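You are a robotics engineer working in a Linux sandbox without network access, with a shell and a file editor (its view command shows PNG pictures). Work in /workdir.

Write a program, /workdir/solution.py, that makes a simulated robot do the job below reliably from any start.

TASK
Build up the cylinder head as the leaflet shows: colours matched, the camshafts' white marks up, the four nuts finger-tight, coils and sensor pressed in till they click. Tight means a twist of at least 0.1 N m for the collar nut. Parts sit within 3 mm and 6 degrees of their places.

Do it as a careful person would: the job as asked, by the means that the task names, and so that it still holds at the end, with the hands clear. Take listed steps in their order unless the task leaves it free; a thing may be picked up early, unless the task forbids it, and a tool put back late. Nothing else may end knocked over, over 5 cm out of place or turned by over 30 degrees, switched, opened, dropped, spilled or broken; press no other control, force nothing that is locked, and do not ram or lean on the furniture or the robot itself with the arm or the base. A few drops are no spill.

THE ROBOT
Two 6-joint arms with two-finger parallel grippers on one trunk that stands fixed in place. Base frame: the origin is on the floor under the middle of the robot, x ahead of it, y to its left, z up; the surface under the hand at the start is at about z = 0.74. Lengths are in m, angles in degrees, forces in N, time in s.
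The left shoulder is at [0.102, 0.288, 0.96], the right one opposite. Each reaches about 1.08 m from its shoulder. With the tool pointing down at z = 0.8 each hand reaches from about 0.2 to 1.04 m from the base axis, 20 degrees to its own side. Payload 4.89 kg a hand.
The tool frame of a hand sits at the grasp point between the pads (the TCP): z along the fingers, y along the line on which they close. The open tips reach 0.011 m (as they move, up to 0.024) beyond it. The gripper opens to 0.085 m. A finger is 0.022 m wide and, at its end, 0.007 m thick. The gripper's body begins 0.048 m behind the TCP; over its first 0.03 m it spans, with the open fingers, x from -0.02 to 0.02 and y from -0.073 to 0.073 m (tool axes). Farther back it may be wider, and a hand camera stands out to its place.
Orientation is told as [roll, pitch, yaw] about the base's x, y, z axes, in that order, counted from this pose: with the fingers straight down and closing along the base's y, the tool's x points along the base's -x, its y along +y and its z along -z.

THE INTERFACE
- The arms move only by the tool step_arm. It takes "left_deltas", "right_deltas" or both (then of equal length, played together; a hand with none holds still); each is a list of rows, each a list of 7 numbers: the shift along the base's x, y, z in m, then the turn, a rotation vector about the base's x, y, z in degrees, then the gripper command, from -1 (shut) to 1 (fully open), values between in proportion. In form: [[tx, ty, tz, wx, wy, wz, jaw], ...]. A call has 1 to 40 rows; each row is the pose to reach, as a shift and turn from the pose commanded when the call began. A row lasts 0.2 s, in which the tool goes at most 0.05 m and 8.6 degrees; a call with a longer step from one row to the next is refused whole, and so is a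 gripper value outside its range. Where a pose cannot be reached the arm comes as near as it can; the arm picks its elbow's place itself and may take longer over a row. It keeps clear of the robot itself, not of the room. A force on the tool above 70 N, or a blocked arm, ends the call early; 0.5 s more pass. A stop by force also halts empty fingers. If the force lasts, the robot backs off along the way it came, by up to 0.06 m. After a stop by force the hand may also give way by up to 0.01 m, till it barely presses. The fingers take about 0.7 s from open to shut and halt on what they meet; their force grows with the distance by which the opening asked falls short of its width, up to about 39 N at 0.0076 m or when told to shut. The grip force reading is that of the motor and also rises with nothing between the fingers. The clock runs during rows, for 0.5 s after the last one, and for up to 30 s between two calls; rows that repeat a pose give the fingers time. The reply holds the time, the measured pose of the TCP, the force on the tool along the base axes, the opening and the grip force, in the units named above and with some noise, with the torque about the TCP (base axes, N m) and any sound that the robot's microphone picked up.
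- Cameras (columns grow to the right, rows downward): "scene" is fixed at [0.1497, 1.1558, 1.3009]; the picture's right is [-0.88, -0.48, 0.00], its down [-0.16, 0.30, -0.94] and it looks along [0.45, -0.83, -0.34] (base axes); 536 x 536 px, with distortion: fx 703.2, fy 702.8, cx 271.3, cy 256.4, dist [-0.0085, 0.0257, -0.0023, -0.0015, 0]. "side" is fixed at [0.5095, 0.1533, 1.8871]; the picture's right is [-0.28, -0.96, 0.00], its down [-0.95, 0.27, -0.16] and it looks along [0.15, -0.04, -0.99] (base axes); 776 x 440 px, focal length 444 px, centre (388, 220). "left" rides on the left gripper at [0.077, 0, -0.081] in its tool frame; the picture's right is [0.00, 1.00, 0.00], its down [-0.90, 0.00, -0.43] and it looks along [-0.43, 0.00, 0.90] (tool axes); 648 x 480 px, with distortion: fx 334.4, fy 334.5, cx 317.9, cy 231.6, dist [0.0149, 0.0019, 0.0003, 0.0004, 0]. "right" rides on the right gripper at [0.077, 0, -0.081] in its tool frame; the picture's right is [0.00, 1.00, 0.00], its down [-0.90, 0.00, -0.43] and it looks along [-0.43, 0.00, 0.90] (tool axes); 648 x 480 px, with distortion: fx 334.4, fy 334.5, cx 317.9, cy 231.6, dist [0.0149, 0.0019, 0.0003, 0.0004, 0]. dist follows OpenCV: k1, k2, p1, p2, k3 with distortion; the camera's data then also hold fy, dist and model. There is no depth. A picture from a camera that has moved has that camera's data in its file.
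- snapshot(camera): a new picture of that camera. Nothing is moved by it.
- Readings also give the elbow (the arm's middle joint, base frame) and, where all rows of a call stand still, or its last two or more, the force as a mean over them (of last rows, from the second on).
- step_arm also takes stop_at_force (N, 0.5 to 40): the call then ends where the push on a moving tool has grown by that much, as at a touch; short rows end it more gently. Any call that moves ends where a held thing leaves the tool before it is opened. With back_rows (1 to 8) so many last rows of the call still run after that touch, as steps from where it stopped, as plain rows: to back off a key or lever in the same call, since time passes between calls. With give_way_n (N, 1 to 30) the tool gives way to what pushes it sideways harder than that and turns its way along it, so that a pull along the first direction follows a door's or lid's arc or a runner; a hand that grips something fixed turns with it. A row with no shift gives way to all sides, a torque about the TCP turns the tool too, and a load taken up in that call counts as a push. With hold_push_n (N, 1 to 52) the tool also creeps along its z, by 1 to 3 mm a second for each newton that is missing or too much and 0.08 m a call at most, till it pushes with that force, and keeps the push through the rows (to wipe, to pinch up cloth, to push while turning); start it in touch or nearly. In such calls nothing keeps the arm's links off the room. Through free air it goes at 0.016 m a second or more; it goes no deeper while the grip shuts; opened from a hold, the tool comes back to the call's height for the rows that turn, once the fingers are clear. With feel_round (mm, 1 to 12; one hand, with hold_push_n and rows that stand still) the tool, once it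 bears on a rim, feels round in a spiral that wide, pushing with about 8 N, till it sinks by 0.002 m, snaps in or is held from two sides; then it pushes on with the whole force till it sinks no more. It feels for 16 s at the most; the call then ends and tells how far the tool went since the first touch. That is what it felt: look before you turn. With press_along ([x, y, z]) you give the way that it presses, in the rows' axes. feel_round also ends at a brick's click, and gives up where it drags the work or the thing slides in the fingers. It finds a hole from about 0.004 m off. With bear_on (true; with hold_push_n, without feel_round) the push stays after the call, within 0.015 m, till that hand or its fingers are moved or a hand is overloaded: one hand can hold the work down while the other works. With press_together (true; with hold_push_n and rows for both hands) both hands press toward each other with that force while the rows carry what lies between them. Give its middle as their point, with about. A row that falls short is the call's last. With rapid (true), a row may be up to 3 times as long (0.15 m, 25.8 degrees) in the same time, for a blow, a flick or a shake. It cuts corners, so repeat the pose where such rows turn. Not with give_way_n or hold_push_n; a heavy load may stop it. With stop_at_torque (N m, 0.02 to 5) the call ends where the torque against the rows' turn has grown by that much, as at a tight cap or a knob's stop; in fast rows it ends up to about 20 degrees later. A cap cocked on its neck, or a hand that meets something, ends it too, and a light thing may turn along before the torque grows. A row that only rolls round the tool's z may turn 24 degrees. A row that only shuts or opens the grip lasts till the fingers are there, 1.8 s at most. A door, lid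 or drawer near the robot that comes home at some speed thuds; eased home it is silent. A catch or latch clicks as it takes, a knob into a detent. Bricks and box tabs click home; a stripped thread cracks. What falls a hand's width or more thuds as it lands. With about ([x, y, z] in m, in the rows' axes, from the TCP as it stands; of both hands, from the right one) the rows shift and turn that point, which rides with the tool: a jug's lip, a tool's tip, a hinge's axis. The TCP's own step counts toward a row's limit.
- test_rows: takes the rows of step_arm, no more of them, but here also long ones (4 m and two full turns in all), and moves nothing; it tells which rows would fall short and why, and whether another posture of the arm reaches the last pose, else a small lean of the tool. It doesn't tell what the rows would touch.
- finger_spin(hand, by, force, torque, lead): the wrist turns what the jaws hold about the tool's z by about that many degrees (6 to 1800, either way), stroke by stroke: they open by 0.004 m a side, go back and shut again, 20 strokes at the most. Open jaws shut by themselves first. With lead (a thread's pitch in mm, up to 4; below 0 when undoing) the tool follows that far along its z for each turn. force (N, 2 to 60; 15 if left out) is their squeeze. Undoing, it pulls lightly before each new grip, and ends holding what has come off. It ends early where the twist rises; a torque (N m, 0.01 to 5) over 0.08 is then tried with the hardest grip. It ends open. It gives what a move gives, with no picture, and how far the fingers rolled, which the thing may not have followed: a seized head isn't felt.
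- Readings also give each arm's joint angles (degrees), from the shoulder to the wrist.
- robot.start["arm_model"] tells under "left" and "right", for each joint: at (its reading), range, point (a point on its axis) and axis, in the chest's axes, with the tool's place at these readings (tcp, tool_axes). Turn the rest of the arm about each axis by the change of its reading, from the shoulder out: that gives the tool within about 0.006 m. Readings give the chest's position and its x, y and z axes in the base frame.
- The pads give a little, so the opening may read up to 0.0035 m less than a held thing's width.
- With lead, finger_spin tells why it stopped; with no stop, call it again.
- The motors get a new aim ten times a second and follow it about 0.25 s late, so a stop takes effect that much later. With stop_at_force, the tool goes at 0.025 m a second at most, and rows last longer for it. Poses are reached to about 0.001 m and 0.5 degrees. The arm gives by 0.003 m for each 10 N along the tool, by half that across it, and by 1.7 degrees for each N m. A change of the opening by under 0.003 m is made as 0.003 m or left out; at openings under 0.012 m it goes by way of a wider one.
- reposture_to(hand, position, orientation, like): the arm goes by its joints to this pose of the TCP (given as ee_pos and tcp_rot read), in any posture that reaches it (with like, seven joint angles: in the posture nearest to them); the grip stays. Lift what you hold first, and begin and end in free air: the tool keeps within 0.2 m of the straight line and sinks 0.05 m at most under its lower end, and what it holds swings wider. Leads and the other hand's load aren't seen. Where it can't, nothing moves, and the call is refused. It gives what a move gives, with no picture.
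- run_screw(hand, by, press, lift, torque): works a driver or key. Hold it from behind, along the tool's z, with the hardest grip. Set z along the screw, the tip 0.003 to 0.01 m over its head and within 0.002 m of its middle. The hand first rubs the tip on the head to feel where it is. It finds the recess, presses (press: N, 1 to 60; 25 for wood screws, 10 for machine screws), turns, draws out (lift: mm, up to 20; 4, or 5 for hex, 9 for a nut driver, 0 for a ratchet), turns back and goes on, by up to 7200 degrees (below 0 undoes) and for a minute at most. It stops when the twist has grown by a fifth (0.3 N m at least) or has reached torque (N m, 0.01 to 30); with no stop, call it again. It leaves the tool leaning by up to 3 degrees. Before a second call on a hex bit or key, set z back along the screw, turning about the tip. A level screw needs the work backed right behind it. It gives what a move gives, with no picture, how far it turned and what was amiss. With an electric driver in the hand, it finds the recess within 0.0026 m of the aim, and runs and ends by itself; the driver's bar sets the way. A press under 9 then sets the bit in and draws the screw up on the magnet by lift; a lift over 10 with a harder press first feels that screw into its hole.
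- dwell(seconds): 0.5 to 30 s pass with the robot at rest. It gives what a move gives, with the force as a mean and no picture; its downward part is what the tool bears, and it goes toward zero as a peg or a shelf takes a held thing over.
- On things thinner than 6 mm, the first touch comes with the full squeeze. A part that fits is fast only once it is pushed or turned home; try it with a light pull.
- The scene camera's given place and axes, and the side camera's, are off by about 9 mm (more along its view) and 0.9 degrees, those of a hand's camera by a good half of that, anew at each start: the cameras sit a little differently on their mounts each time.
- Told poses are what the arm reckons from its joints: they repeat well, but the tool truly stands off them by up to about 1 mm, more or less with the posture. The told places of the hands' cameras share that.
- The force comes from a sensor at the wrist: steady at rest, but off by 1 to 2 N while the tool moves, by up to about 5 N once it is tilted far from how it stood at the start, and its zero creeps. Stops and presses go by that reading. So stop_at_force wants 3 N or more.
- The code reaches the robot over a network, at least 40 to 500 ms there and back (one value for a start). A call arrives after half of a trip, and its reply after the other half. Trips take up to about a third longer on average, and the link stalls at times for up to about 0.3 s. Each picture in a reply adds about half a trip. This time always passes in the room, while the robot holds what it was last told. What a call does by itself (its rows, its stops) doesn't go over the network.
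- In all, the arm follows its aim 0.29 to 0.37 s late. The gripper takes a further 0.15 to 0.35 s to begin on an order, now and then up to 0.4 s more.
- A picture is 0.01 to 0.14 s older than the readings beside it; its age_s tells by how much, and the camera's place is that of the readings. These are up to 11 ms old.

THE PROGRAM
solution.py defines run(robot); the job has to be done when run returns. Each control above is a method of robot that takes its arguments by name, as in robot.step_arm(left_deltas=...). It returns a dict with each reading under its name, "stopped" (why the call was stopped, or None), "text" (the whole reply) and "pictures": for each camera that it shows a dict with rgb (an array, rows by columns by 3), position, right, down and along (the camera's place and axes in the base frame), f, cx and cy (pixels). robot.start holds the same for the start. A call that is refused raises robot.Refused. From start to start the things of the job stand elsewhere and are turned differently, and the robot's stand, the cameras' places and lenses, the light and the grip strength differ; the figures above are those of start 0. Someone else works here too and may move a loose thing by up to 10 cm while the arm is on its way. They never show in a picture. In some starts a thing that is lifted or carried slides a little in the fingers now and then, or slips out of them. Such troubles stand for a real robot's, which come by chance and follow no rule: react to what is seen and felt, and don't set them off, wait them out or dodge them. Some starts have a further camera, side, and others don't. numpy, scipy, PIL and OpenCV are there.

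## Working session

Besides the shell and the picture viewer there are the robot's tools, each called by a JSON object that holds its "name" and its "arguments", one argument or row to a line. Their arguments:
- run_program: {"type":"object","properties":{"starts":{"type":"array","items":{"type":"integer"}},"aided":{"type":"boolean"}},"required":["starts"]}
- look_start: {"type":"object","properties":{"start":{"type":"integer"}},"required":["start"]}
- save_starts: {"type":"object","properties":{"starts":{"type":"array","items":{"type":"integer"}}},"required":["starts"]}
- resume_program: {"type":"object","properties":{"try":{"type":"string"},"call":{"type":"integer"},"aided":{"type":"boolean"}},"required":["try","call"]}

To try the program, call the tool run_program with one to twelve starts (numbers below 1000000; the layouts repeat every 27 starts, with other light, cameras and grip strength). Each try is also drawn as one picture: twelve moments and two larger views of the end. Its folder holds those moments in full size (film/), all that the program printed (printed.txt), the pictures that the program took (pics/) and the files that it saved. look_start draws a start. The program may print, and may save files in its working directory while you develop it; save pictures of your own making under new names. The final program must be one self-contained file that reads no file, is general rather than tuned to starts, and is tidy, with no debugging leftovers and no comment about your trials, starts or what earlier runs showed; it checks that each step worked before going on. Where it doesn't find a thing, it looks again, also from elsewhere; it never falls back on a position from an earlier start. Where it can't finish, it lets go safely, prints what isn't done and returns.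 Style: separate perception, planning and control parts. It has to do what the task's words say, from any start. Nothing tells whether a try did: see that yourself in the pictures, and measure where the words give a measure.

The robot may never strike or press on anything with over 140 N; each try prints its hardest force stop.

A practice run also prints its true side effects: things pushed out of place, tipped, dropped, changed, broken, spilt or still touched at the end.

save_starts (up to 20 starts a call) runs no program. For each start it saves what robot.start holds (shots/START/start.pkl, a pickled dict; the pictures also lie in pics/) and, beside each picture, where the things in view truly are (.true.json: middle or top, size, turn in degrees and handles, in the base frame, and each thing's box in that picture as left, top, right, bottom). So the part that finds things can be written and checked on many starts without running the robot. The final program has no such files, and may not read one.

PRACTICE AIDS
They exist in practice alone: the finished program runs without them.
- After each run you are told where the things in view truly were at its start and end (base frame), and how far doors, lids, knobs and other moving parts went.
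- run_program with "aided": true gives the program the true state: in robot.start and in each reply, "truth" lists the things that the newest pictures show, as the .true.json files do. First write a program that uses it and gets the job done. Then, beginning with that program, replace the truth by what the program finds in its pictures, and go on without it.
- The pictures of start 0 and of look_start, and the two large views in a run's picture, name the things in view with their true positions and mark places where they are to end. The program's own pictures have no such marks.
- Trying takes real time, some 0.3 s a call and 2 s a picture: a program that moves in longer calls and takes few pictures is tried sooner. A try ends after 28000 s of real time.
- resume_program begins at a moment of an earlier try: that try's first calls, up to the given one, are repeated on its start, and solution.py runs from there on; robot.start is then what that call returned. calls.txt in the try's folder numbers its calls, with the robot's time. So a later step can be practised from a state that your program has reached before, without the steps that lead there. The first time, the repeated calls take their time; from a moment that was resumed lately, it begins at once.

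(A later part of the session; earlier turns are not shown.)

```bash
cd /workdir; cat > summ.py <<'E'
import pickle,json,glob,numpy as np,cv2,os
for i in range(29):
    s=pickle.load(open(f'shots/{i}/start.pkl','rb'))
    th={}
    for f in glob.glob(f'shots/{i}/pics/*.true.json'):
        for t in json.load(open(f))['things']:
            th[(t['name'],tuple(t['centre']))]=t
    print('---',i,list(s['pictures']),s['left_ee_pos'],s['right_ee_pos'],s['left_tcp_rot'],s['right_tcp_rot'],s['chest position'],s['chest axes'][0], len(th))
    for k,t in sorted(th.items()):
        if 'cam' in k[0] or t['tilt']!=0 or not any(w in k[0] for w in('tappet','nut','bridge')): print('   ',t['name'],t['centre'],t['size'],t['yaw'],t['tilt'],t['foot_top_z'],{a:b for a,b in t.items() if a not in('name','centre','size','yaw','tilt','foot_top_z','box')})
ims=[cv2.resize(cv2.imread(f'shots/{i}/pics/000_side.png'),(776,440)) if os.path.exists(f'shots/{i}/pics/000_side.png') else np.zeros((440,776,3),np.uint8) for i in range(29)]
cv2.imwrite('pics/m3.png',np.vstack([np.hstack(ims[i:i+2]) for i in range(13,21,2)]))
cv2.imwrite('pics/m4.png',np.vstack([np.hstack(ims[i:i+2]) for i in range(21,29,2)]))
E
python3 summ.py
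```

```text
--- 0 ['scene', 'right', 'left', 'side'] [0.5505, 0.4354, 1.125] [0.5341, -0.1679, 1.1183] [0.1, -0.1, 0.1] [0.1, 0.0, 0.0] [-0.0003, -0.0, 0.96] [1.0, -0.0002, 0.0] 16
    blue-band camshaft [0.855, 0.306, 0.771] [0.218, 0.053, 0.053] -89.0 0 [0.745, 0.798] {}
    red-band camshaft [0.783, 0.305, 0.771] [0.218, 0.053, 0.053] -89.0 0 [0.745, 0.798] {}
--- 1 ['scene', 'right', 'left', 'side'] [0.5408, 0.2801, 1.1338] [0.5354, -0.166, 1.135] [0.0, 0.0, 0.0] [0.0, 0.0, 0.0] [0.0, -0.0001, 0.96] [1.0, 0.0, 0.0] 16
    blue-band camshaft [0.789, 0.338, 0.764] [0.218, 0.053, 0.053] 3.0 9 [0.731, 0.797] {}
    red-band camshaft [0.857, 0.05, 0.759] [0.218, 0.053, 0.053] -83.0 19 [0.717, 0.801] {}
--- 2 ['scene', 'right', 'left', 'side'] [0.5189, 0.2126, 1.1199] [0.5029, -0.2458, 1.1176] [0.0, 0.0, 0.0] [0.1, -0.2, 0.0] [0.0002, -0.0002, 0.9601] [1.0, -0.0002, 0.0] 16
    blue-band camshaft [0.881, 0.263, 0.771] [0.218, 0.053, 0.053] -89.0 0 [0.745, 0.798] {}
    red-band camshaft [0.809, 0.263, 0.771] [0.218, 0.053, 0.053] -89.0 0 [0.745, 0.798] {}
--- 3 ['scene', 'right', 'left', 'side'] [0.5356, 0.1641, 1.1297] [0.505, -0.3983, 1.1043] [0.0, 0.0, 0.0] [-0.1, 0.0, 0.0] [0.0, 0.0, 0.9601] [1.0, -0.0002, 0.0] 16
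    blue-band camshaft [0.86, 0.119, 0.771] [0.218, 0.053, 0.053] -102.0 0 [0.745, 0.798] {}
    red-band camshaft [0.79, 0.134, 0.771] [0.218, 0.053, 0.053] -102.0 0 [0.745, 0.798] {}
--- 4 ['scene', 'right', 'left', 'side'] [0.6062, 0.2553, 1.0764] [0.5193, -0.211, 1.0408] [0.1, -0.1, 0.0] [0.0, 0.0, 0.0] [0.0001, 0.0001, 0.96] [1.0, -0.0002, 0.0] 16
    blue-band camshaft [0.923, 0.172, 0.771] [0.218, 0.053, 0.053] -96.0 0 [0.745, 0.798] {}
    red-band camshaft [0.851, 0.18, 0.771] [0.218, 0.053, 0.053] -96.0 0 [0.745, 0.798] {}
--- 5 ['scene', 'right', 'left', 'side'] [0.5218, 0.2048, 1.1201] [0.6678, -0.298, 1.0633] [0.0, 0.0, 0.0] [0.0, 0.0, 0.0] [0.0, 0.0001, 0.96] [1.0, -0.0002, 0.0] 16
    blue-band camshaft [0.818, 0.225, 0.771] [0.218, 0.053, 0.053] -95.0 0 [0.745, 0.798] {}
    red-band camshaft [0.747, 0.232, 0.771] [0.218, 0.053, 0.053] -95.0 0 [0.745, 0.798] {}
--- 6 ['scene', 'right', 'left', 'side'] [0.5995, 0.179, 1.0521] [0.6505, -0.2755, 1.0892] [0.0, 0.0, -0.1] [0.0, 0.0, 0.0] [0.0002, -0.0001, 0.9601] [1.0, -0.0002, 0.0] 16
    blue-band camshaft [0.892, 0.236, 0.771] [0.218, 0.053, 0.053] -91.0 0 [0.745, 0.798] {}
    red-band camshaft [0.821, 0.237, 0.771] [0.218, 0.053, 0.053] -91.0 0 [0.745, 0.798] {}
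--- 7 ['scene', 'right', 'left', 'side'] [0.6826, 0.216, 1.033] [0.5478, -0.2424, 1.0353] [0.0, 0.1, 0.1] [0.0, 0.0, 0.0] [0.0001, 0.0001, 0.9599] [1.0, -0.0002, 0.0] 16
    blue-band camshaft [0.851, 0.195, 0.771] [0.218, 0.053, 0.053] -77.0 0 [0.745, 0.798] {}
    red-band camshaft [0.78, 0.179, 0.771] [0.218, 0.053, 0.053] -77.0 0 [0.745, 0.798] {}
--- 8 ['scene', 'right', 'left', 'side'] [0.5032, 0.2469, 1.0902] [0.5204, -0.2082, 1.0322] [0.0, 0.0, 0.0] [0.0, 0.0, 0.0] [0.0, -0.0001, 0.9602] [1.0, -0.0002, 0.0] 16
    blue-band camshaft [0.942, 0.272, 0.759] [0.218, 0.053, 0.053] 88.0 10 [0.72, 0.797] {}
    red-band camshaft [0.779, 0.242, 0.771] [0.218, 0.053, 0.053] -91.0 0 [0.745, 0.798] {}
--- 9 ['scene', 'right', 'left', 'side'] [0.5184, 0.2137, 1.0353] [0.5108, -0.2314, 1.0974] [0.0, 0.0, 0.0] [0.0, -0.2, 0.0] [0.0001, 0.0001, 0.96] [1.0, -0.0002, 0.0] 16
    blue-band camshaft [0.825, 0.273, 0.771] [0.218, 0.053, 0.053] -92.0 0 [0.745, 0.798] {}
    red-band camshaft [0.913, 0.269, 0.759] [0.218, 0.053, 0.053] -92.0 19 [0.717, 0.801] {}
--- 10 ['scene', 'right', 'left', 'side'] [0.5596, -0.0239, 1.0631] [0.3016, -0.774, 1.0948] [0.0, 0.0, 0.0] [0.0, 0.0, 0.1] [0.0, -0.0, 0.9599] [1.0, 0.0002, 0.0] 16
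    blue-band camshaft [0.749, -0.239, 0.759] [0.218, 0.053, 0.053] 42.0 19 [0.717, 0.8] {}
    red-band camshaft [0.819, -0.4, 0.771] [0.218, 0.053, 0.053] -136.0 0 [0.745, 0.798] {}
--- 11 ['scene', 'right', 'left', 'side'] [0.5259, 0.1934, 1.0799] [0.5786, -0.1825, 1.0735] [0.0, -0.1, 0.0] [0.0, 0.0, 0.0] [0.0, 0.0, 0.96] [1.0, -0.0002, 0.0] 16
    blue-band camshaft [0.85, 0.307, 0.771] [0.218, 0.053, 0.053] -97.0 0 [0.745, 0.798] {}
    red-band camshaft [0.778, 0.316, 0.771] [0.218, 0.053, 0.053] -97.0 0 [0.745, 0.798] {}
--- 12 ['scene', 'right', 'left', 'side'] [0.5813, 0.1978, 1.0604] [0.5767, -0.2043, 1.0397] [0.0, 0.0, 0.0] [0.0, 0.1, -0.1] [0.0, -0.0, 0.96] [1.0, -0.0002, 0.0] 16
    blue-band camshaft [0.876, 0.242, 0.771] [0.218, 0.053, 0.053] -90.0 0 [0.745, 0.798] {}
    red-band camshaft [0.804, 0.242, 0.771] [0.218, 0.053, 0.053] -90.0 0 [0.745, 0.798] {}
--- 13 ['scene', 'right', 'left', 'side'] [0.5314, 0.1785, 1.1156] [0.6236, -0.2496, 1.0329] [0.0, 0.0, 0.0] [0.0, 0.0, 0.0] [0.0001, -0.0001, 0.9597] [1.0, -0.0002, 0.0] 16
    blue-band camshaft [0.865, 0.242, 0.759] [0.218, 0.053, 0.053] -104.0 10 [0.72, 0.797] {}
    red-band camshaft [0.746, 0.282, 0.771] [0.218, 0.053, 0.053] -108.0 0 [0.745, 0.798] {}
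--- 14 ['scene', 'right', 'left', 'side'] [0.5051, 0.3327, 1.0539] [0.5225, -0.2022, 1.1226] [0.0, 0.0, 0.0] [0.1, 0.0, 0.0] [-0.0, 0.0002, 0.96] [1.0, -0.0002, 0.0] 16
    blue-band camshaft [0.987, 0.24, 0.759] [0.218, 0.053, 0.053] 80.0 10 [0.72, 0.797] {}
    red-band camshaft [0.834, 0.284, 0.771] [0.218, 0.053, 0.053] -86.0 0 [0.745, 0.798] {}
--- 15 ['scene', 'right', 'left', 'side'] [0.5232, 0.2005, 1.0615] [0.6195, -0.2749, 1.0623] [0.0, 0.0, -0.1] [0.0, 0.0, 0.0] [0.0001, 0.0002, 0.96] [1.0, -0.0002, 0.0] 16
    blue-band camshaft [0.926, 0.292, 0.771] [0.218, 0.053, 0.053] -90.0 0 [0.745, 0.798] {}
    red-band camshaft [0.745, 0.308, 0.759] [0.218, 0.053, 0.053] 81.0 19 [0.717, 0.801] {}
--- 16 ['scene', 'right', 'left', 'side'] [0.54, 0.306, 1.1149] [0.5324, -0.1769, 1.1321] [0.0, 0.0, 0.1] [0.1, 0.0, -0.1] [0.0001, 0.0, 0.9601] [1.0, 0.0, 0.0] 16
    blue-band camshaft [0.817, 0.304, 0.771] [0.218, 0.053, 0.053] -99.0 0 [0.745, 0.798] {}
    red-band camshaft [0.584, 0.454, 0.759] [0.218, 0.053, 0.053] -131.0 10 [0.72, 0.797] {}
--- 17 ['scene', 'right', 'left', 'side'] [0.56, 0.0224, 1.073] [0.4727, -0.5062, 1.1093] [0.0, 0.0, 0.0] [-0.1, -0.1, 0.0] [-0.0002, 0.0001, 0.9602] [1.0, -0.0002, 0.0] 16
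    blue-band camshaft [0.576, 0.042, 0.771] [0.218, 0.053, 0.053] -90.0 0 [0.745, 0.798] {}
    red-band camshaft [0.504, 0.042, 0.771] [0.218, 0.053, 0.053] -90.0 0 [0.745, 0.798] {}
--- 18 ['scene', 'right', 'left', 'side'] [0.5296, 0.1845, 1.1272] [0.625, -0.3761, 1.1319] [-0.1, 0.0, 0.1] [-0.1, 0.0, 0.0] [0.0001, -0.0002, 0.96] [1.0, -0.0002, 0.0] 16
    blue-band camshaft [0.877, 0.141, 0.771] [0.218, 0.053, 0.053] -86.0 0 [0.745, 0.798] {}
    red-band camshaft [0.805, 0.135, 0.771] [0.218, 0.053, 0.053] -86.0 0 [0.745, 0.798] {}
--- 19 ['scene', 'right', 'left', 'side'] [0.5771, 0.2479, 1.0407] [0.6857, -0.3123, 1.0308] [0.0, 0.0, 0.0] [0.0, 0.1, 0.0] [-0.0, 0.0, 0.9601] [1.0, -0.0002, 0.0] 16
    blue-band camshaft [0.939, 0.249, 0.771] [0.218, 0.053, 0.053] -88.0 0 [0.745, 0.798] {}
    red-band camshaft [0.867, 0.246, 0.771] [0.218, 0.053, 0.053] -88.0 0 [0.745, 0.798] {}
--- 20 ['scene', 'right', 'left', 'side'] [0.5425, 0.3495, 1.0612] [0.5953, -0.1844, 1.0964] [0.0, -0.1, 0.0] [0.0, 0.0, 0.0] [0.0001, -0.0001, 0.9602] [1.0, -0.0002, 0.0] 16
    blue-band camshaft [0.976, 0.238, 0.771] [0.218, 0.053, 0.053] -72.0 0 [0.745, 0.798] {}
    red-band camshaft [0.907, 0.216, 0.771] [0.218, 0.053, 0.053] -72.0 0 [0.745, 0.798] {}
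--- 21 ['scene', 'right', 'left', 'side'] [0.5603, 0.2589, 1.0457] [0.5272, -0.1912, 1.1371] [0.1, -0.1, -0.1] [0.0, 0.0, 0.0] [0.0, 0.0, 0.9601] [1.0, 0.0, 0.0] 16
    blue-band camshaft [0.926, 0.192, 0.771] [0.218, 0.053, 0.053] -90.0 0 [0.745, 0.798] {}
    red-band camshaft [0.854, 0.192, 0.771] [0.218, 0.053, 0.053] -90.0 0 [0.745, 0.798] {}
--- 22 ['scene', 'right', 'left', 'side'] [0.5413, 0.2683, 1.0849] [0.5412, -0.249, 1.1266] [0.0, 0.1, 0.0] [0.0, -0.1, 0.0] [0.0001, -0.0002, 0.96] [1.0, -0.0002, 0.0] 16
    blue-band camshaft [0.9, 0.242, 0.759] [0.218, 0.053, 0.053] 81.0 10 [0.72, 0.797] {}
    red-band camshaft [0.778, 0.303, 0.771] [0.218, 0.053, 0.053] -104.0 0 [0.745, 0.798] {}
--- 23 ['scene', 'right', 'left', 'side'] [0.5123, 0.2288, 1.1214] [0.5653, -0.2821, 1.0771] [0.0, -0.1, 0.0] [0.0, 0.0, -0.1] [0.0001, -0.0002, 0.96] [1.0, -0.0002, 0.0] 16
    blue-band camshaft [0.927, 0.293, 0.771] [0.218, 0.053, 0.053] -96.0 0 [0.745, 0.798] {}
    red-band camshaft [0.855, 0.301, 0.771] [0.218, 0.053, 0.053] -96.0 0 [0.745, 0.798] {}
--- 24 ['scene', 'right', 'left', 'side'] [0.5588, 0.0435, 1.0853] [0.5197, -0.4354, 1.1043] [0.0, 0.0, 0.0] [0.0, 0.0, 0.0] [-0.0001, -0.0, 0.96] [1.0, 0.0, 0.0] 16
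    blue-band camshaft [0.899, 0.071, 0.759] [0.218, 0.053, 0.053] -87.0 10 [0.72, 0.797] {}
    red-band camshaft [0.751, 0.15, 0.771] [0.218, 0.053, 0.053] -91.0 0 [0.745, 0.798] {}
--- 25 ['scene', 'right', 'left', 'side'] [0.5997, 0.1886, 1.0478] [0.5193, -0.3833, 1.0602] [0.0, -0.1, 0.0] [-0.1, -0.1, 0.0] [-0.0001, 0.0002, 0.9601] [1.0, -0.0002, 0.0] 16
    blue-band camshaft [0.805, 0.39, 0.758] [0.218, 0.053, 0.053] 171.0 4 [0.724, 0.793] {}
    red-band camshaft [1.006, 0.194, 0.759] [0.218, 0.053, 0.053] 84.0 10 [0.72, 0.797] {}
--- 26 ['scene', 'right', 'left', 'side'] [0.5229, 0.2019, 1.0308] [0.514, -0.2224, 1.131] [-0.1, 0.0, 0.0] [0.1, -0.1, 0.0] [-0.0, 0.0001, 0.9602] [1.0, -0.0002, 0.0] 16
    blue-band camshaft [0.818, 0.235, 0.771] [0.218, 0.053, 0.053] -94.0 0 [0.745, 0.798] {}
    red-band camshaft [0.746, 0.24, 0.771] [0.218, 0.053, 0.053] -94.0 0 [0.745, 0.798] {}
--- 27 ['scene', 'right', 'left', 'side'] [0.5541, 0.4155, 1.1009] [0.5346, -0.1677, 1.1337] [0.0, -0.1, 0.0] [0.0, 0.0, 0.0] [0.0, 0.0001, 0.96] [1.0, 0.0, 0.0] 16
    blue-band camshaft [0.855, 0.306, 0.771] [0.218, 0.053, 0.053] -89.0 0 [0.745, 0.798] {}
    red-band camshaft [0.783, 0.305, 0.771] [0.218, 0.053, 0.053] -89.0 0 [0.745, 0.798] {}
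--- 28 ['scene', 'right', 'left', 'side'] [0.5752, 0.2227, 1.1384] [0.5237, -0.1989, 1.0976] [-0.1, -0.1, 0.0] [0.1, 0.0, 0.0] [0.0, -0.0001, 0.96] [1.0, -0.0002, 0.0] 16
    blue-band camshaft [0.789, 0.338, 0.764] [0.218, 0.053, 0.053] 3.0 9 [0.731, 0.797] {}
    red-band camshaft [0.857, 0.05, 0.759] [0.218, 0.053, 0.053] -83.0 19 [0.717, 0.801] {}
```

View /workdir/pics/m3.png

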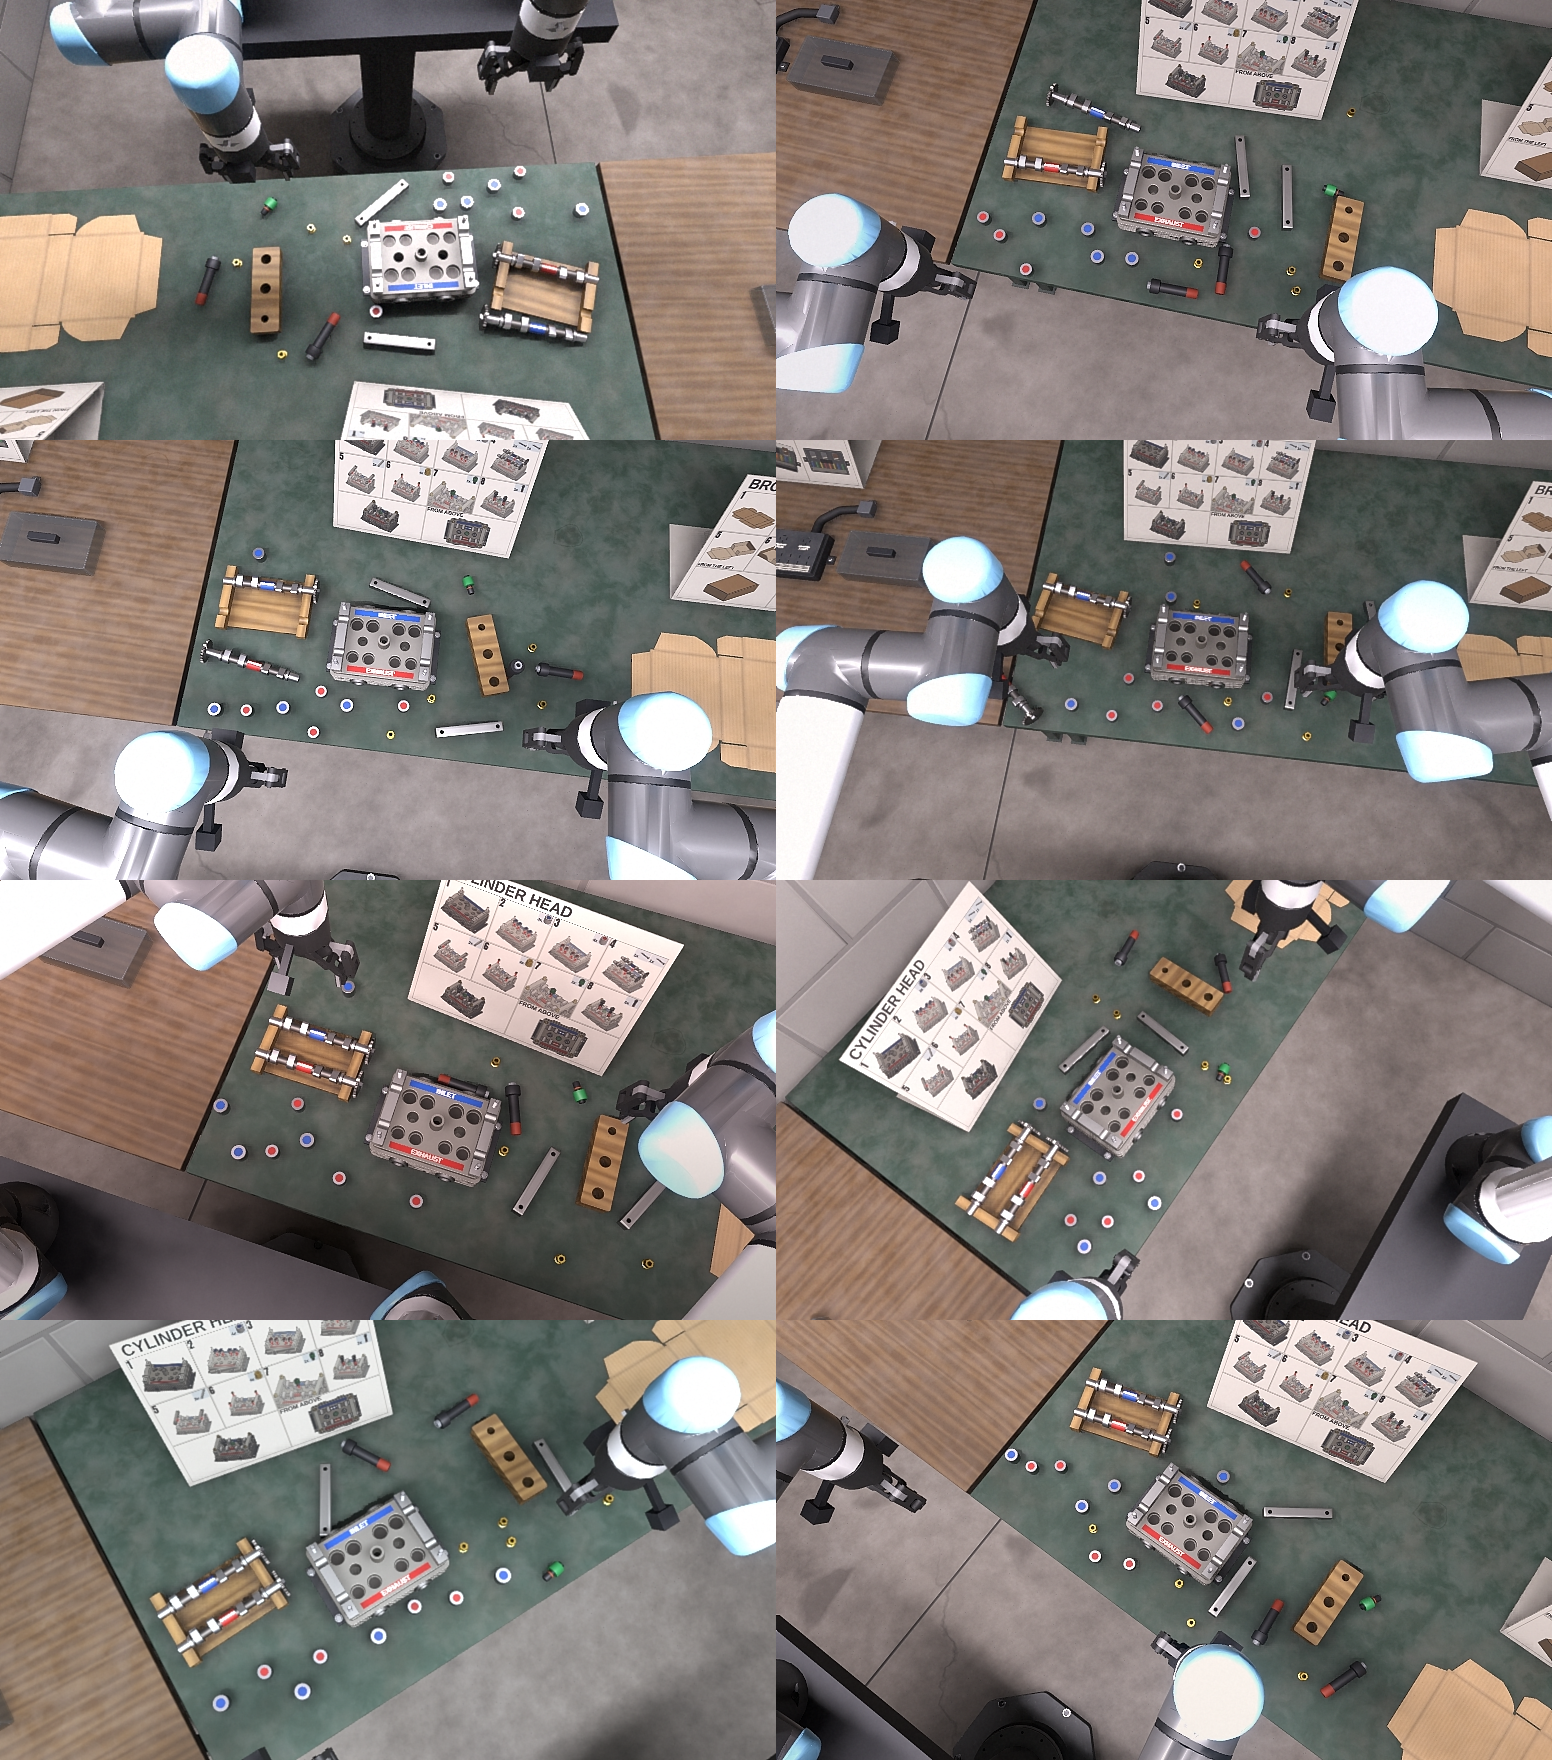

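View /workdir/pics/m4.png

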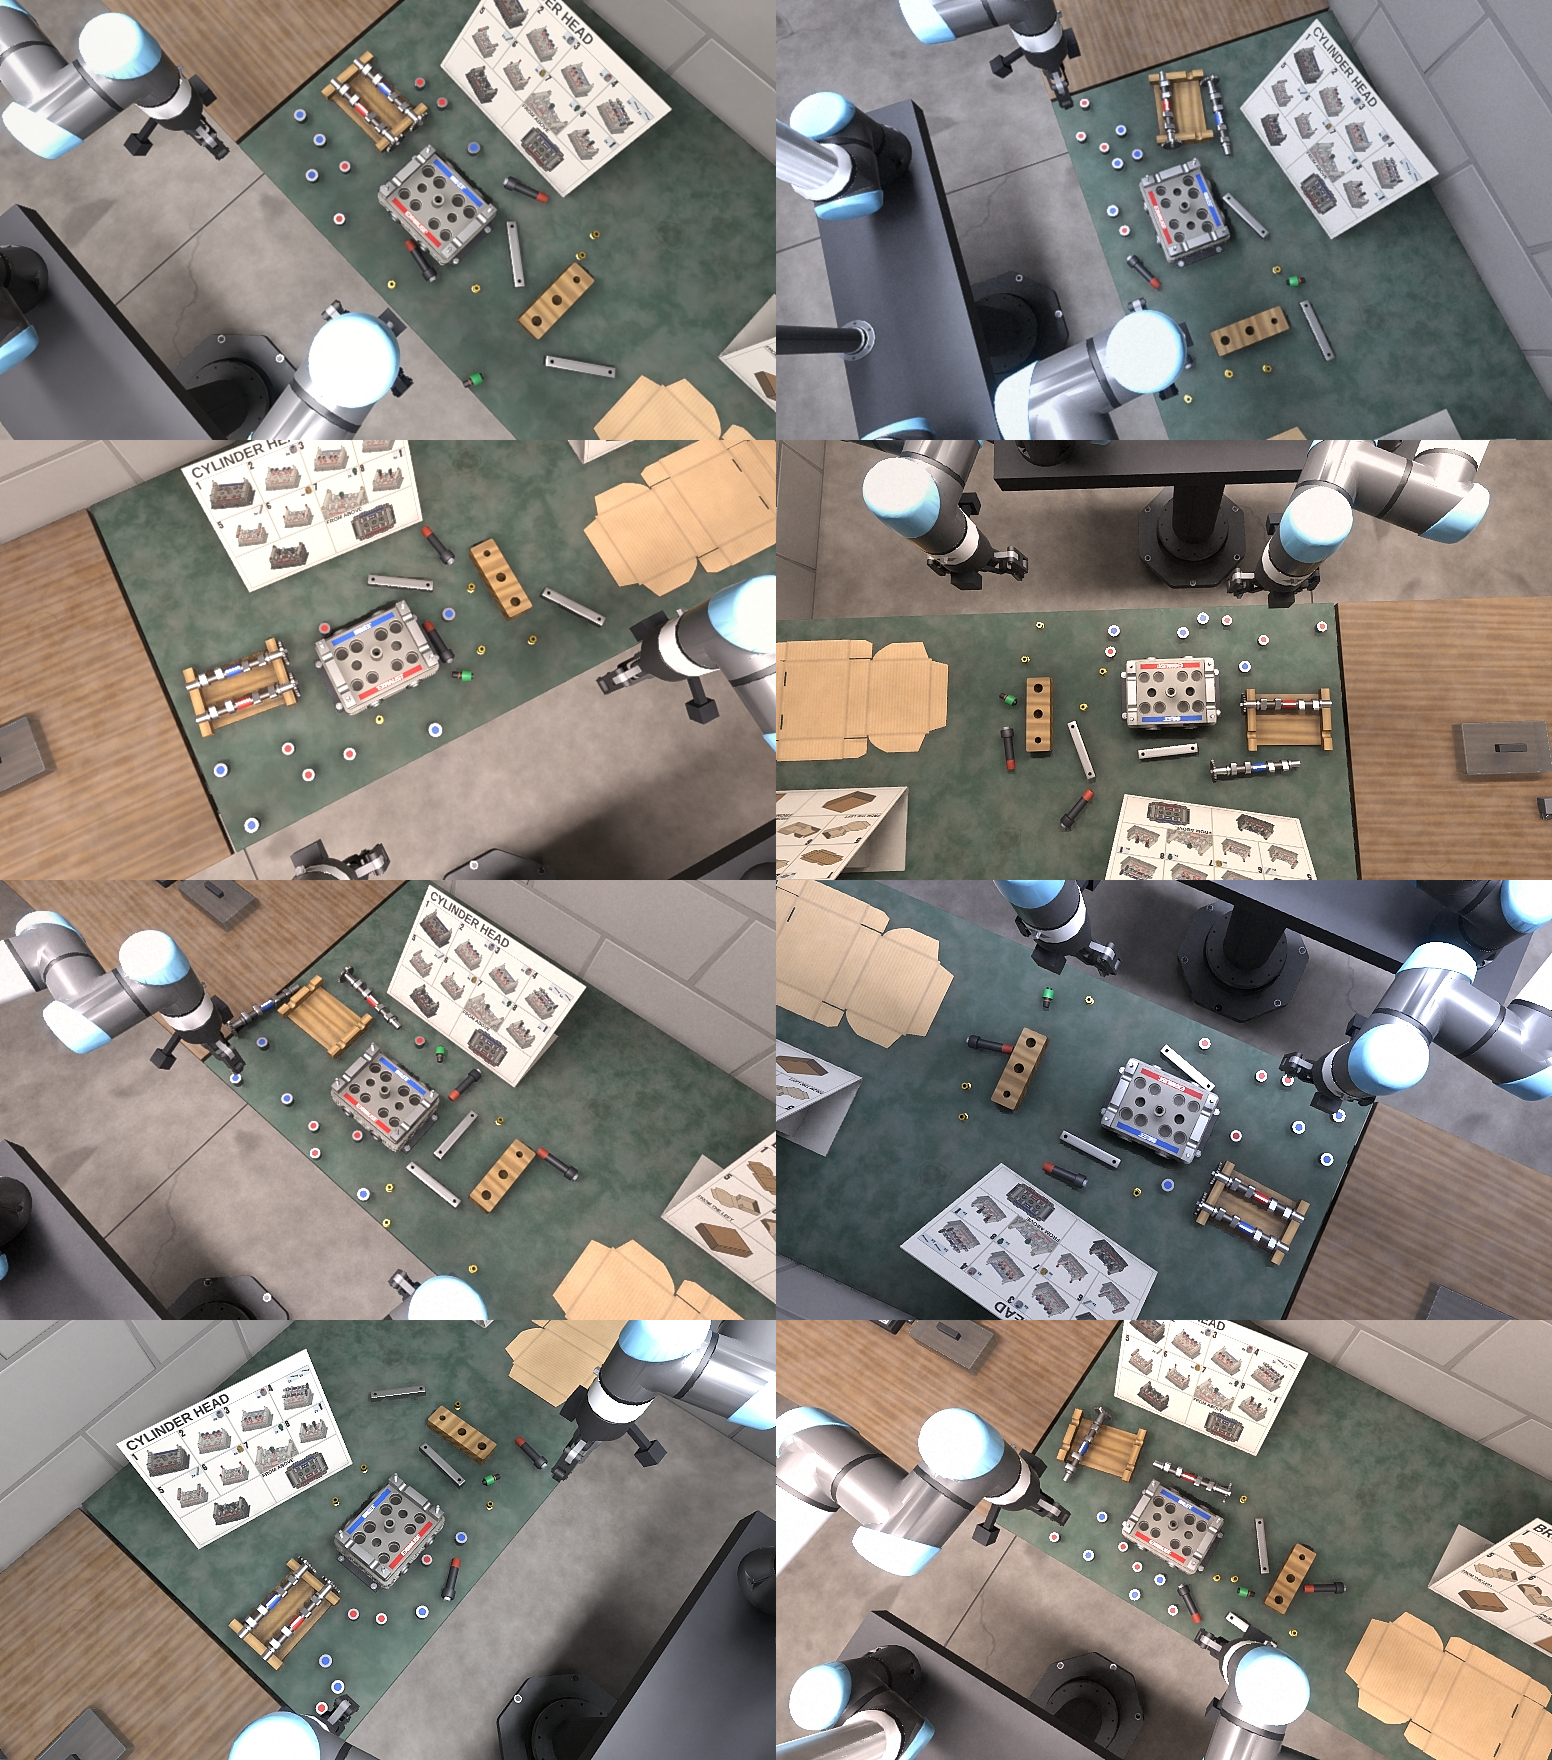

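```bash
mkdir -p /workdir/dev && cd /workdir && cat > dev/xlib.py <<'E'
import numpy as np, pickle, time, os
from scipy.spatial.transform import Rotation as Rot
R0=np.diag([-1.,1.,-1.])
def rpy(r,p,y): return Rot.from_euler('xyz',[r,p,y],degrees=True).as_matrix()@R0
class X:
    def __init__(s,robot):
        s.r=robot; s.last=robot.start; s.jaw={'left':1.,'right':1.}; s.n=0; s.log=[]
        for h in s.jaw:
            if s.last[h+'_finger_force']>5: s.jaw[h]=-1.
            else: s.jaw[h]=float(np.clip(s.last[h+'_grip_width']/0.085*2-1,-1,1))
    def pose(s,h): return np.array(s.last[h+'_ee_pos']), rpy(*s.last[h+'_tcp_rot'])
    def keep(s,rep):
        s.last=dict(s.last); s.last.update(rep); return rep
    def go(s,h,p,R=None,jaw=None,v=0.04,w=8.0,hold=1,**kw):
        p0,Ra=s.pose(h); R=Ra if R is None else R
        d=np.array(p)-p0; rv=Rot.from_matrix(R@Ra.T).as_rotvec(degrees=True)
        n=int(max(1,np.ceil(np.linalg.norm(d)/v),np.ceil(np.linalg.norm(rv)/w)))
        if jaw is not None: s.jaw[h]=jaw
        rows=[[*map(float,d*k/n),*map(float,rv*k/n),float(s.jaw[h])] for k in range(1,n+1)]
        rows+=[rows[-1]]*hold
        t=time.time()
        rep=s.keep(s.r.step_arm(**{h+'_deltas':rows[:40]},**kw))
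        print('go',h,np.round(p,4),'->',rep[h+'_ee_pos'],rep[h+'_tcp_rot'],'F',rep[h+'_force'],'T',rep[h+'_ft_torque'],'w',rep[h+'_grip_width'],rep[h+'_finger_force'],rep['stopped'],list(rep['pictures']),'t',rep['time_s'],round(time.time()-t,2))
        return rep
    def snap(s,h,name=None):
        t=time.time()
        rep=s.r.snapshot(camera=h); pic=rep['pictures'][h]
        d=dict(pic)
        if h in('left','right'): d['p'],d['R']=s.pose(h); d['w']=s.last[h+'_grip_width']
        d['truth']=rep.get('truth'); d['cam']=h
        name=name or f'v{s.n:03d}'; s.n+=1
        pickle.dump(d,open(name+'.pkl','wb'))
        print('snap',name,round(time.time()-t,2))
        return d
    def look(s,h,target,dist,yaw=0,tilt=0,name=None):
        # camera axis at `tilt` degrees forward from straight down, aimed at target
        R=Rot.from_euler('z',yaw,degrees=True).as_matrix()@rpy(0,25.5-tilt,0)
        along=R@np.array([-0.43,0,0.9]); c=np.array(target)-along*dist
        s.go(h,c-R@np.array([0.077,0,-0.081]),R,hold=2)
        return s.snap(h,name)
E
cat > dev/e1.py <<'E'
def run(robot):
    x=X(robot)
    print(os.getcwd(), os.listdir('.'))
    print(robot.start.get('truth'))
    rep=x.go('right',[0.5,-0.35,1.12]); print(rep['text']); print(rep.keys())
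    x.go('left',[0.7,0.1,1.1])
    r=robot.snapshot(camera='left'); print(r['text'],r.keys())
    x.look('left',[1.1,0.12,0.86],0.35,0,55,'leaf0')
    x.look('left',[0.78,0.02,0.8],0.30,0,25,'head0')
    x.look('left',[0.78,0.02,0.8],0.22,0,0,'head1')
    x.look('left',[0.78,0.02,0.8],0.24,0,50,'head2')
    x.look('left',[0.78,0.02,0.8],0.26,-90,35,'head3')
    x.look('left',[0.82,0.305,0.77],0.22,-90,25,'cam0')
    x.look('left',[0.82,0.305,0.77],0.22,0,25,'cam1')
    x.look('left',[0.82,0.305,0.77],0.22,80,45,'cam2')
    x.go('left',[0.55,0.4,1.1],rpy(0,0,0))
    x.look('right',[0.63,-0.25,0.75],0.2,0,25,'coil0')
    x.look('right',[0.8,-0.25,0.75],0.2,0,25,'block0')
    x.snap('scene','scene0')
E
cat dev/xlib.py dev/e1.py > solution.py
```

```text
(no output)
```

{"name": "run_program", "arguments": {
  "starts": [0],
  "aided": true
}}

```text
start 0: the program ran to its end; ended at 36 s after 25 calls; force stops 0; side effects: none; picture: runs/003_start0/film.png
truly, at the start (base frame, m): red-dot tappet middle [0.651, 0.185, 0.752], turned 75.0 degrees; red-dot tappet middle [0.661, 0.016, 0.752], turned 11.0 degrees; red-dot tappet middle [0.622, 0.405, 0.752], turned 56.0 degrees; red-dot tappet middle [0.704, 0.218, 0.752], turned -57.0 degrees; red-band camshaft middle [0.783, 0.305, 0.771], turned -89.0 degrees; blue-dot tappet middle [0.682, 0.331, 0.752], turned 171.0 degrees; blue-dot tappet middle [0.593, 0.116, 0.752], turned -51.0 degrees; blue-dot tappet middle [0.635, -0.077, 0.752], turned -2.0 degrees; blue-dot tappet middle [0.626, 0.353, 0.752], turned -116.0 degrees; blue-band camshaft middle [0.855, 0.306, 0.771], turned -89.0 degrees; bearing bridge middle [0.79, -0.2, 0.75], turned -98.0 degrees; bearing bridge middle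 [1.009, -0.29, 0.75], turned 139.0 degrees; collar nut middle [0.636, -0.193, 0.747], turned -139.0 degrees; collar nut middle [0.925, 0.041, 0.747], turned -25.0 degrees; collar nut middle [0.932, -0.07, 0.747], turned -103.0 degrees; collar nut middle [0.87, -0.365, 0.747], turned -38.0 degrees
truly, at the end (base frame, m): red-dot tappet middle [0.651, 0.185, 0.752], turned 75.0 degrees; red-dot tappet middle [0.661, 0.016, 0.752], turned 11.0 degrees; red-dot tappet middle [0.622, 0.405, 0.752], turned 56.0 degrees; red-dot tappet middle [0.704, 0.218, 0.752], turned -57.0 degrees; red-band camshaft middle [0.783, 0.305, 0.771], turned -89.0 degrees; blue-dot tappet middle [0.682, 0.331, 0.752], turned 171.0 degrees; blue-dot tappet middle [0.593, 0.116, 0.752], turned -51.0 degrees; blue-dot tappet middle [0.635, -0.077, 0.752], turned -2.0 degrees; blue-dot tappet middle [0.626, 0.353, 0.752], turned -116.0 degrees; blue-band camshaft middle [0.855, 0.306, 0.771], turned -89.0 degrees; bearing bridge middle [0.79, -0.2, 0.75], turned -98.0 degrees; bearing bridge middle [1.009, -0.29, 0.75], turned 139.0 degrees; collar nut middle [0.636, -0.193, 0.747], turned -139.0 degrees; collar nut middle [0.925, 0.041, 0.747], turned -25.0 degrees; collar nut middle [0.932, -0.07, 0.747], turned -103.0 degrees; collar nut middle [0.87, -0.365, 0.747], turned -38.0 degrees
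.0], [0.0, 0.0, 1.0]]
dict_keys(['stopped', 'text', 'time_s', 'left_ee_pos', 'left_tcp_rot', 'left_force', 'left_ft_torque', 'left_grip_width', 'left_finger_force', 'left_joint angles', 'left_elbow', 'right_ee_pos', 'right_tcp_rot', 'right_force', 'right_ft_torque', 'right_grip_width', 'right_finger_force', 'right_joint angles', 'right_elbow', "right joints allow a turn about the tool's z of", 'chest position', 'chest axes', 'truth', 'pictures'])
go left [0.7 0.1 1.1] -> [0.6993, 0.1006, 1.1001] [0.1, -0.1, 0.1] F [0.0, 0.0, -0.1] T [-0.01, 0.04, 0.02] w 0.0853 0.0 None [] t 4.8 1.39
taken dict_keys(['stopped', 'text', 'taken', 'truth', 'pictures'])
go left [0.9208 0.12   1.0275] -> [0.9215, 0.1199, 1.0275] [0.0, -29.4, 0.1] F [-1.3, 1.0, -0.2] T [-0.16, -0.09, -0.06] w 0.0853 0.2 None [] t 7.3 0.95
snap leaf0 0.62
go left [0.7297 0.02   0.9894] -> [0.7291, 0.0196, 0.9898] [-0.2, 0.2, 0.1] F [-0.1, -0.1, -0.3] T [0.0, 0.01, -0.01] w 0.0853 0.0 None [] t 9.7 0.96
snap head0 0.49
go left [0.8145 0.02   0.9132] -> [0.7838, 0.0201, 0.9395] [-0.1, 16.5, 0.0] F [-0.2, -0.7, -0.8] T [0.09, 0.03, -0.03] w 0.0853 0.1 None [] t 11.4 0.74
snap head1 0.55
go left [0.7002 0.02   0.912 ] -> [0.7001, 0.0207, 0.912] [0.2, -24.6, -0.2] F [-1.2, 0.6, -0.2] T [-0.12, -0.09, -0.02] w 0.0853 0.1 None [] t 13.9 0.98
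snap head2 0.63
go left [0.78   0.0796 0.9452] -> [0.7798, 0.0793, 0.9456] [0.1, -9.5, -90.0] F [-0.3, 0.5, -0.6] T [-0.09, -0.04, 0.01] w 0.0853 0.0 None [] t 17.6 1.38
snap head3 0.51
go left [0.82   0.3216 0.8871] -> [0.8202, 0.3217, 0.8866] [-0.2, 0.6, -90.1] F [0.0, 0.0, 0.1] T [0.0, 0.03, -0.01] w 0.0853 0.0 None [] t 20.2 1.02
snap cam0 0.62
go left [0.8034 0.305  0.8871] -> [0.8029, 0.3047, 0.8879] [-0.1, 0.4, 0.2] F [0.0, 0.1, -0.2] T [-0.02, 0.06, 0.01] w 0.0853 0.1 None [] t 23.9 1.46
snap cam1 0.48
go left [0.8103 0.2502 0.8744] -> [0.811, 0.2499, 0.8741] [0.2, -19.4, 80.1] F [-0.6, -0.4, 0.4] T [0.04, 0.0, -0.05] w 0.0853 0.1 None [] t 27.3 1.41
snap cam2 0.63
go left [0.55 0.4  1.1 ] -> [0.5494, 0.4001, 1.0995] [-0.1, 0.1, -0.4] F [0.0, 0.1, -0.7] T [-0.02, 0.02, 0.03] w 0.0853 0.1 None [] t 30.5 1.39
go right [ 0.6219 -0.25    0.8491] -> [0.6219, -0.2498, 0.849] [-0.1, 0.5, 0.0] F [-0.1, 0.1, 0.2] T [0.0, -0.01, 0.01] w 0.0853 0.1 None [] t 33.2 1.23
snap coil0 0.73
go right [ 0.7919 -0.25    0.8491] -> [0.7922, -0.2499, 0.849] [-0.1, 0.5, 0.0] F [-0.3, 0.2, 0.0] T [-0.03, -0.05, 0.0] w 0.0853 0.0 None [] t 35.5 1.01
snap block0 0.49
snap scene0 0.47
```

```bash
cd /workdir; ls runs/003_start0 runs/003_start0/*/ | head -80; head -c 2500 runs/003_start0/printed.txt | cut -c1-700; grep -n "joints allow" runs/003_start0/printed.txt | head; cat runs/003_start0/calls.txt | head
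```

```text
runs/003_start0:
block0.pkl
calls.txt
cam0.pkl
cam1.pkl
cam2.pkl
coil0.pkl
film
film.png
head0.pkl
head1.pkl
head2.pkl
head3.pkl
leaf0.pkl
pics
printed.txt
scene0.pkl
solution.py

runs/003_start0/film/:
00_0s.png
01_7s.png
02_7s.png
03_14s.png
04_20s.png
05_20s.png
06_27s.png
07_27s.png
08_33s.png
09_36s.png
10_36s.png
11_36s.png

runs/003_start0/pics/:
000_left.json
000_left.png
000_right.json
000_right.png
000_scene.json
000_scene.png
000_side.json
000_side.png
003_left.json
003_left.png
006_left.json
006_left.png
008_left.json
008_left.png
010_left.json
010_left.png
013_left.json
013_left.png
015_left.json
015_left.png
018_left.json
018_left.png
020_left.json
020_left.png
023_left.json
023_left.png
027_right.json
027_right.png
029_right.json
029_right.png
030_scene.json
030_scene.png
/workdir/runs/003_start0 ['.link', 'solution.py', 'printed.txt', 'pics']
[{'name': 'red-dot tappet', 'centre': [0.651, 0.185, 0.752], 'size': [0.025, 0.025, 0.024], 'yaw': 75.0, 'tilt': 0, 'foot_top_z': [0.74, 0.764]}, {'name': 'red-dot tappet', 'centre': [0.661, 0.016, 0.752], 'size': [0.025, 0.025, 0.024], 'yaw': 11.0, 'tilt': 0, 'foot_top_z': [0.74, 0.764]}, {'name': 'red-dot tappet', 'centre': [0.622, 0.405, 0.752], 'size': [0.025, 0.025, 0.024], 'yaw': 56.0, 'tilt': 0, 'foot_top_z': [0.74, 0.764]}, {'name': 'red-dot tappet', 'centre': [0.704, 0.218, 0.752], 'size': [0.025, 0.025, 0.024], 'yaw': -57.0, 'tilt': 0, 'foot_top_z': [0.74, 0.764]}, {'name': 'red-band camshaft', 'centre': [0.783, 0.305, 0.771], 'size': [0.218, 0.053, 0.053], 'yaw': -89.0, 'tilt': 0,
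go right [ 0.5  -0.35  1.12] -> [0.5001, -0.3497, 1.1205] [0.1, 0.0, 0.0] F [0.0, 0.4, 0.3] T [-0.07, 
21:right joints allow a turn about the tool's z of: [180.0, -160.0]
24:dict_keys(['stopped', 'text', 'time_s', 'left_ee_pos', 'left_tcp_rot', 'left_force', 'left_ft_torque', 'left_grip_width', 'left_finger_force', 'left_joint angles', 'left_elbow', 'right_ee_pos', 'right_tcp_rot', 'right_force', 'right_ft_torque', 'right_grip_width', 'right_finger_force', 'right_joint angles', 'right_elbow', "right joints allow a turn about the tool's z of", 'chest position', 'chest axes', 'truth', 'pictures'])
1 1.9 s step_arm
2 4.8 s step_arm
3 4.9 s snapshot
4 7.3 s step_arm
5 7.3 s snapshot
6 9.7 s step_arm
7 9.8 s snapshot
8 11.4 s step_arm
9 11.4 s snapshot
10 13.9 s step_arm
```

```bash
cd /workdir; cat > dev/view.py <<'E'
import sys,pickle,cv2,numpy as np
def load(f):
    if f.endswith('.pkl'): return cv2.cvtColor(pickle.load(open(f,'rb'))['rgb'],cv2.COLOR_RGB2BGR)
    return cv2.imread(f)
def sheet(ims,cols,out):
    h=max(i.shape[0] for i in ims); w=max(i.shape[1] for i in ims)
    ims=[cv2.copyMakeBorder(i,0,h-i.shape[0],0,w-i.shape[1],cv2.BORDER_CONSTANT) for i in ims]
    while len(ims)%cols: ims.append(np.zeros_like(ims[0]))
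    cv2.imwrite(out,np.vstack([np.hstack(ims[i:i+cols]) for i in range(0,len(ims),cols)]))
if __name__=='__main__':
    out,cols,sc=sys.argv[1],int(sys.argv[2]),float(sys.argv[3]); ims=[]
    for a in sys.argv[4:]:
        f,*o=a.split(':'); im=load(f)
        for k in o:
            if k=='r': im=im[::-1,::-1]
            else:
                x0,y0,x1,y1=map(int,k.split(',')); im=im[y0:y1,x0:x1]
        ims.append(cv2.resize(im,None,fx=sc,fy=sc,interpolation=cv2.INTER_CUBIC if sc>1 else cv2.INTER_AREA))
    sheet(ims,cols,out)
E
R=runs/003_start0; python3 dev/view.py pics/a.png 1 2 $R/leaf0.pkl:r; python3 dev/view.py pics/b.png 2 1.2 $R/head0.pkl $R/head1.pkl $R/head2.pkl $R/head3.pkl
```

```text
(no output)
```

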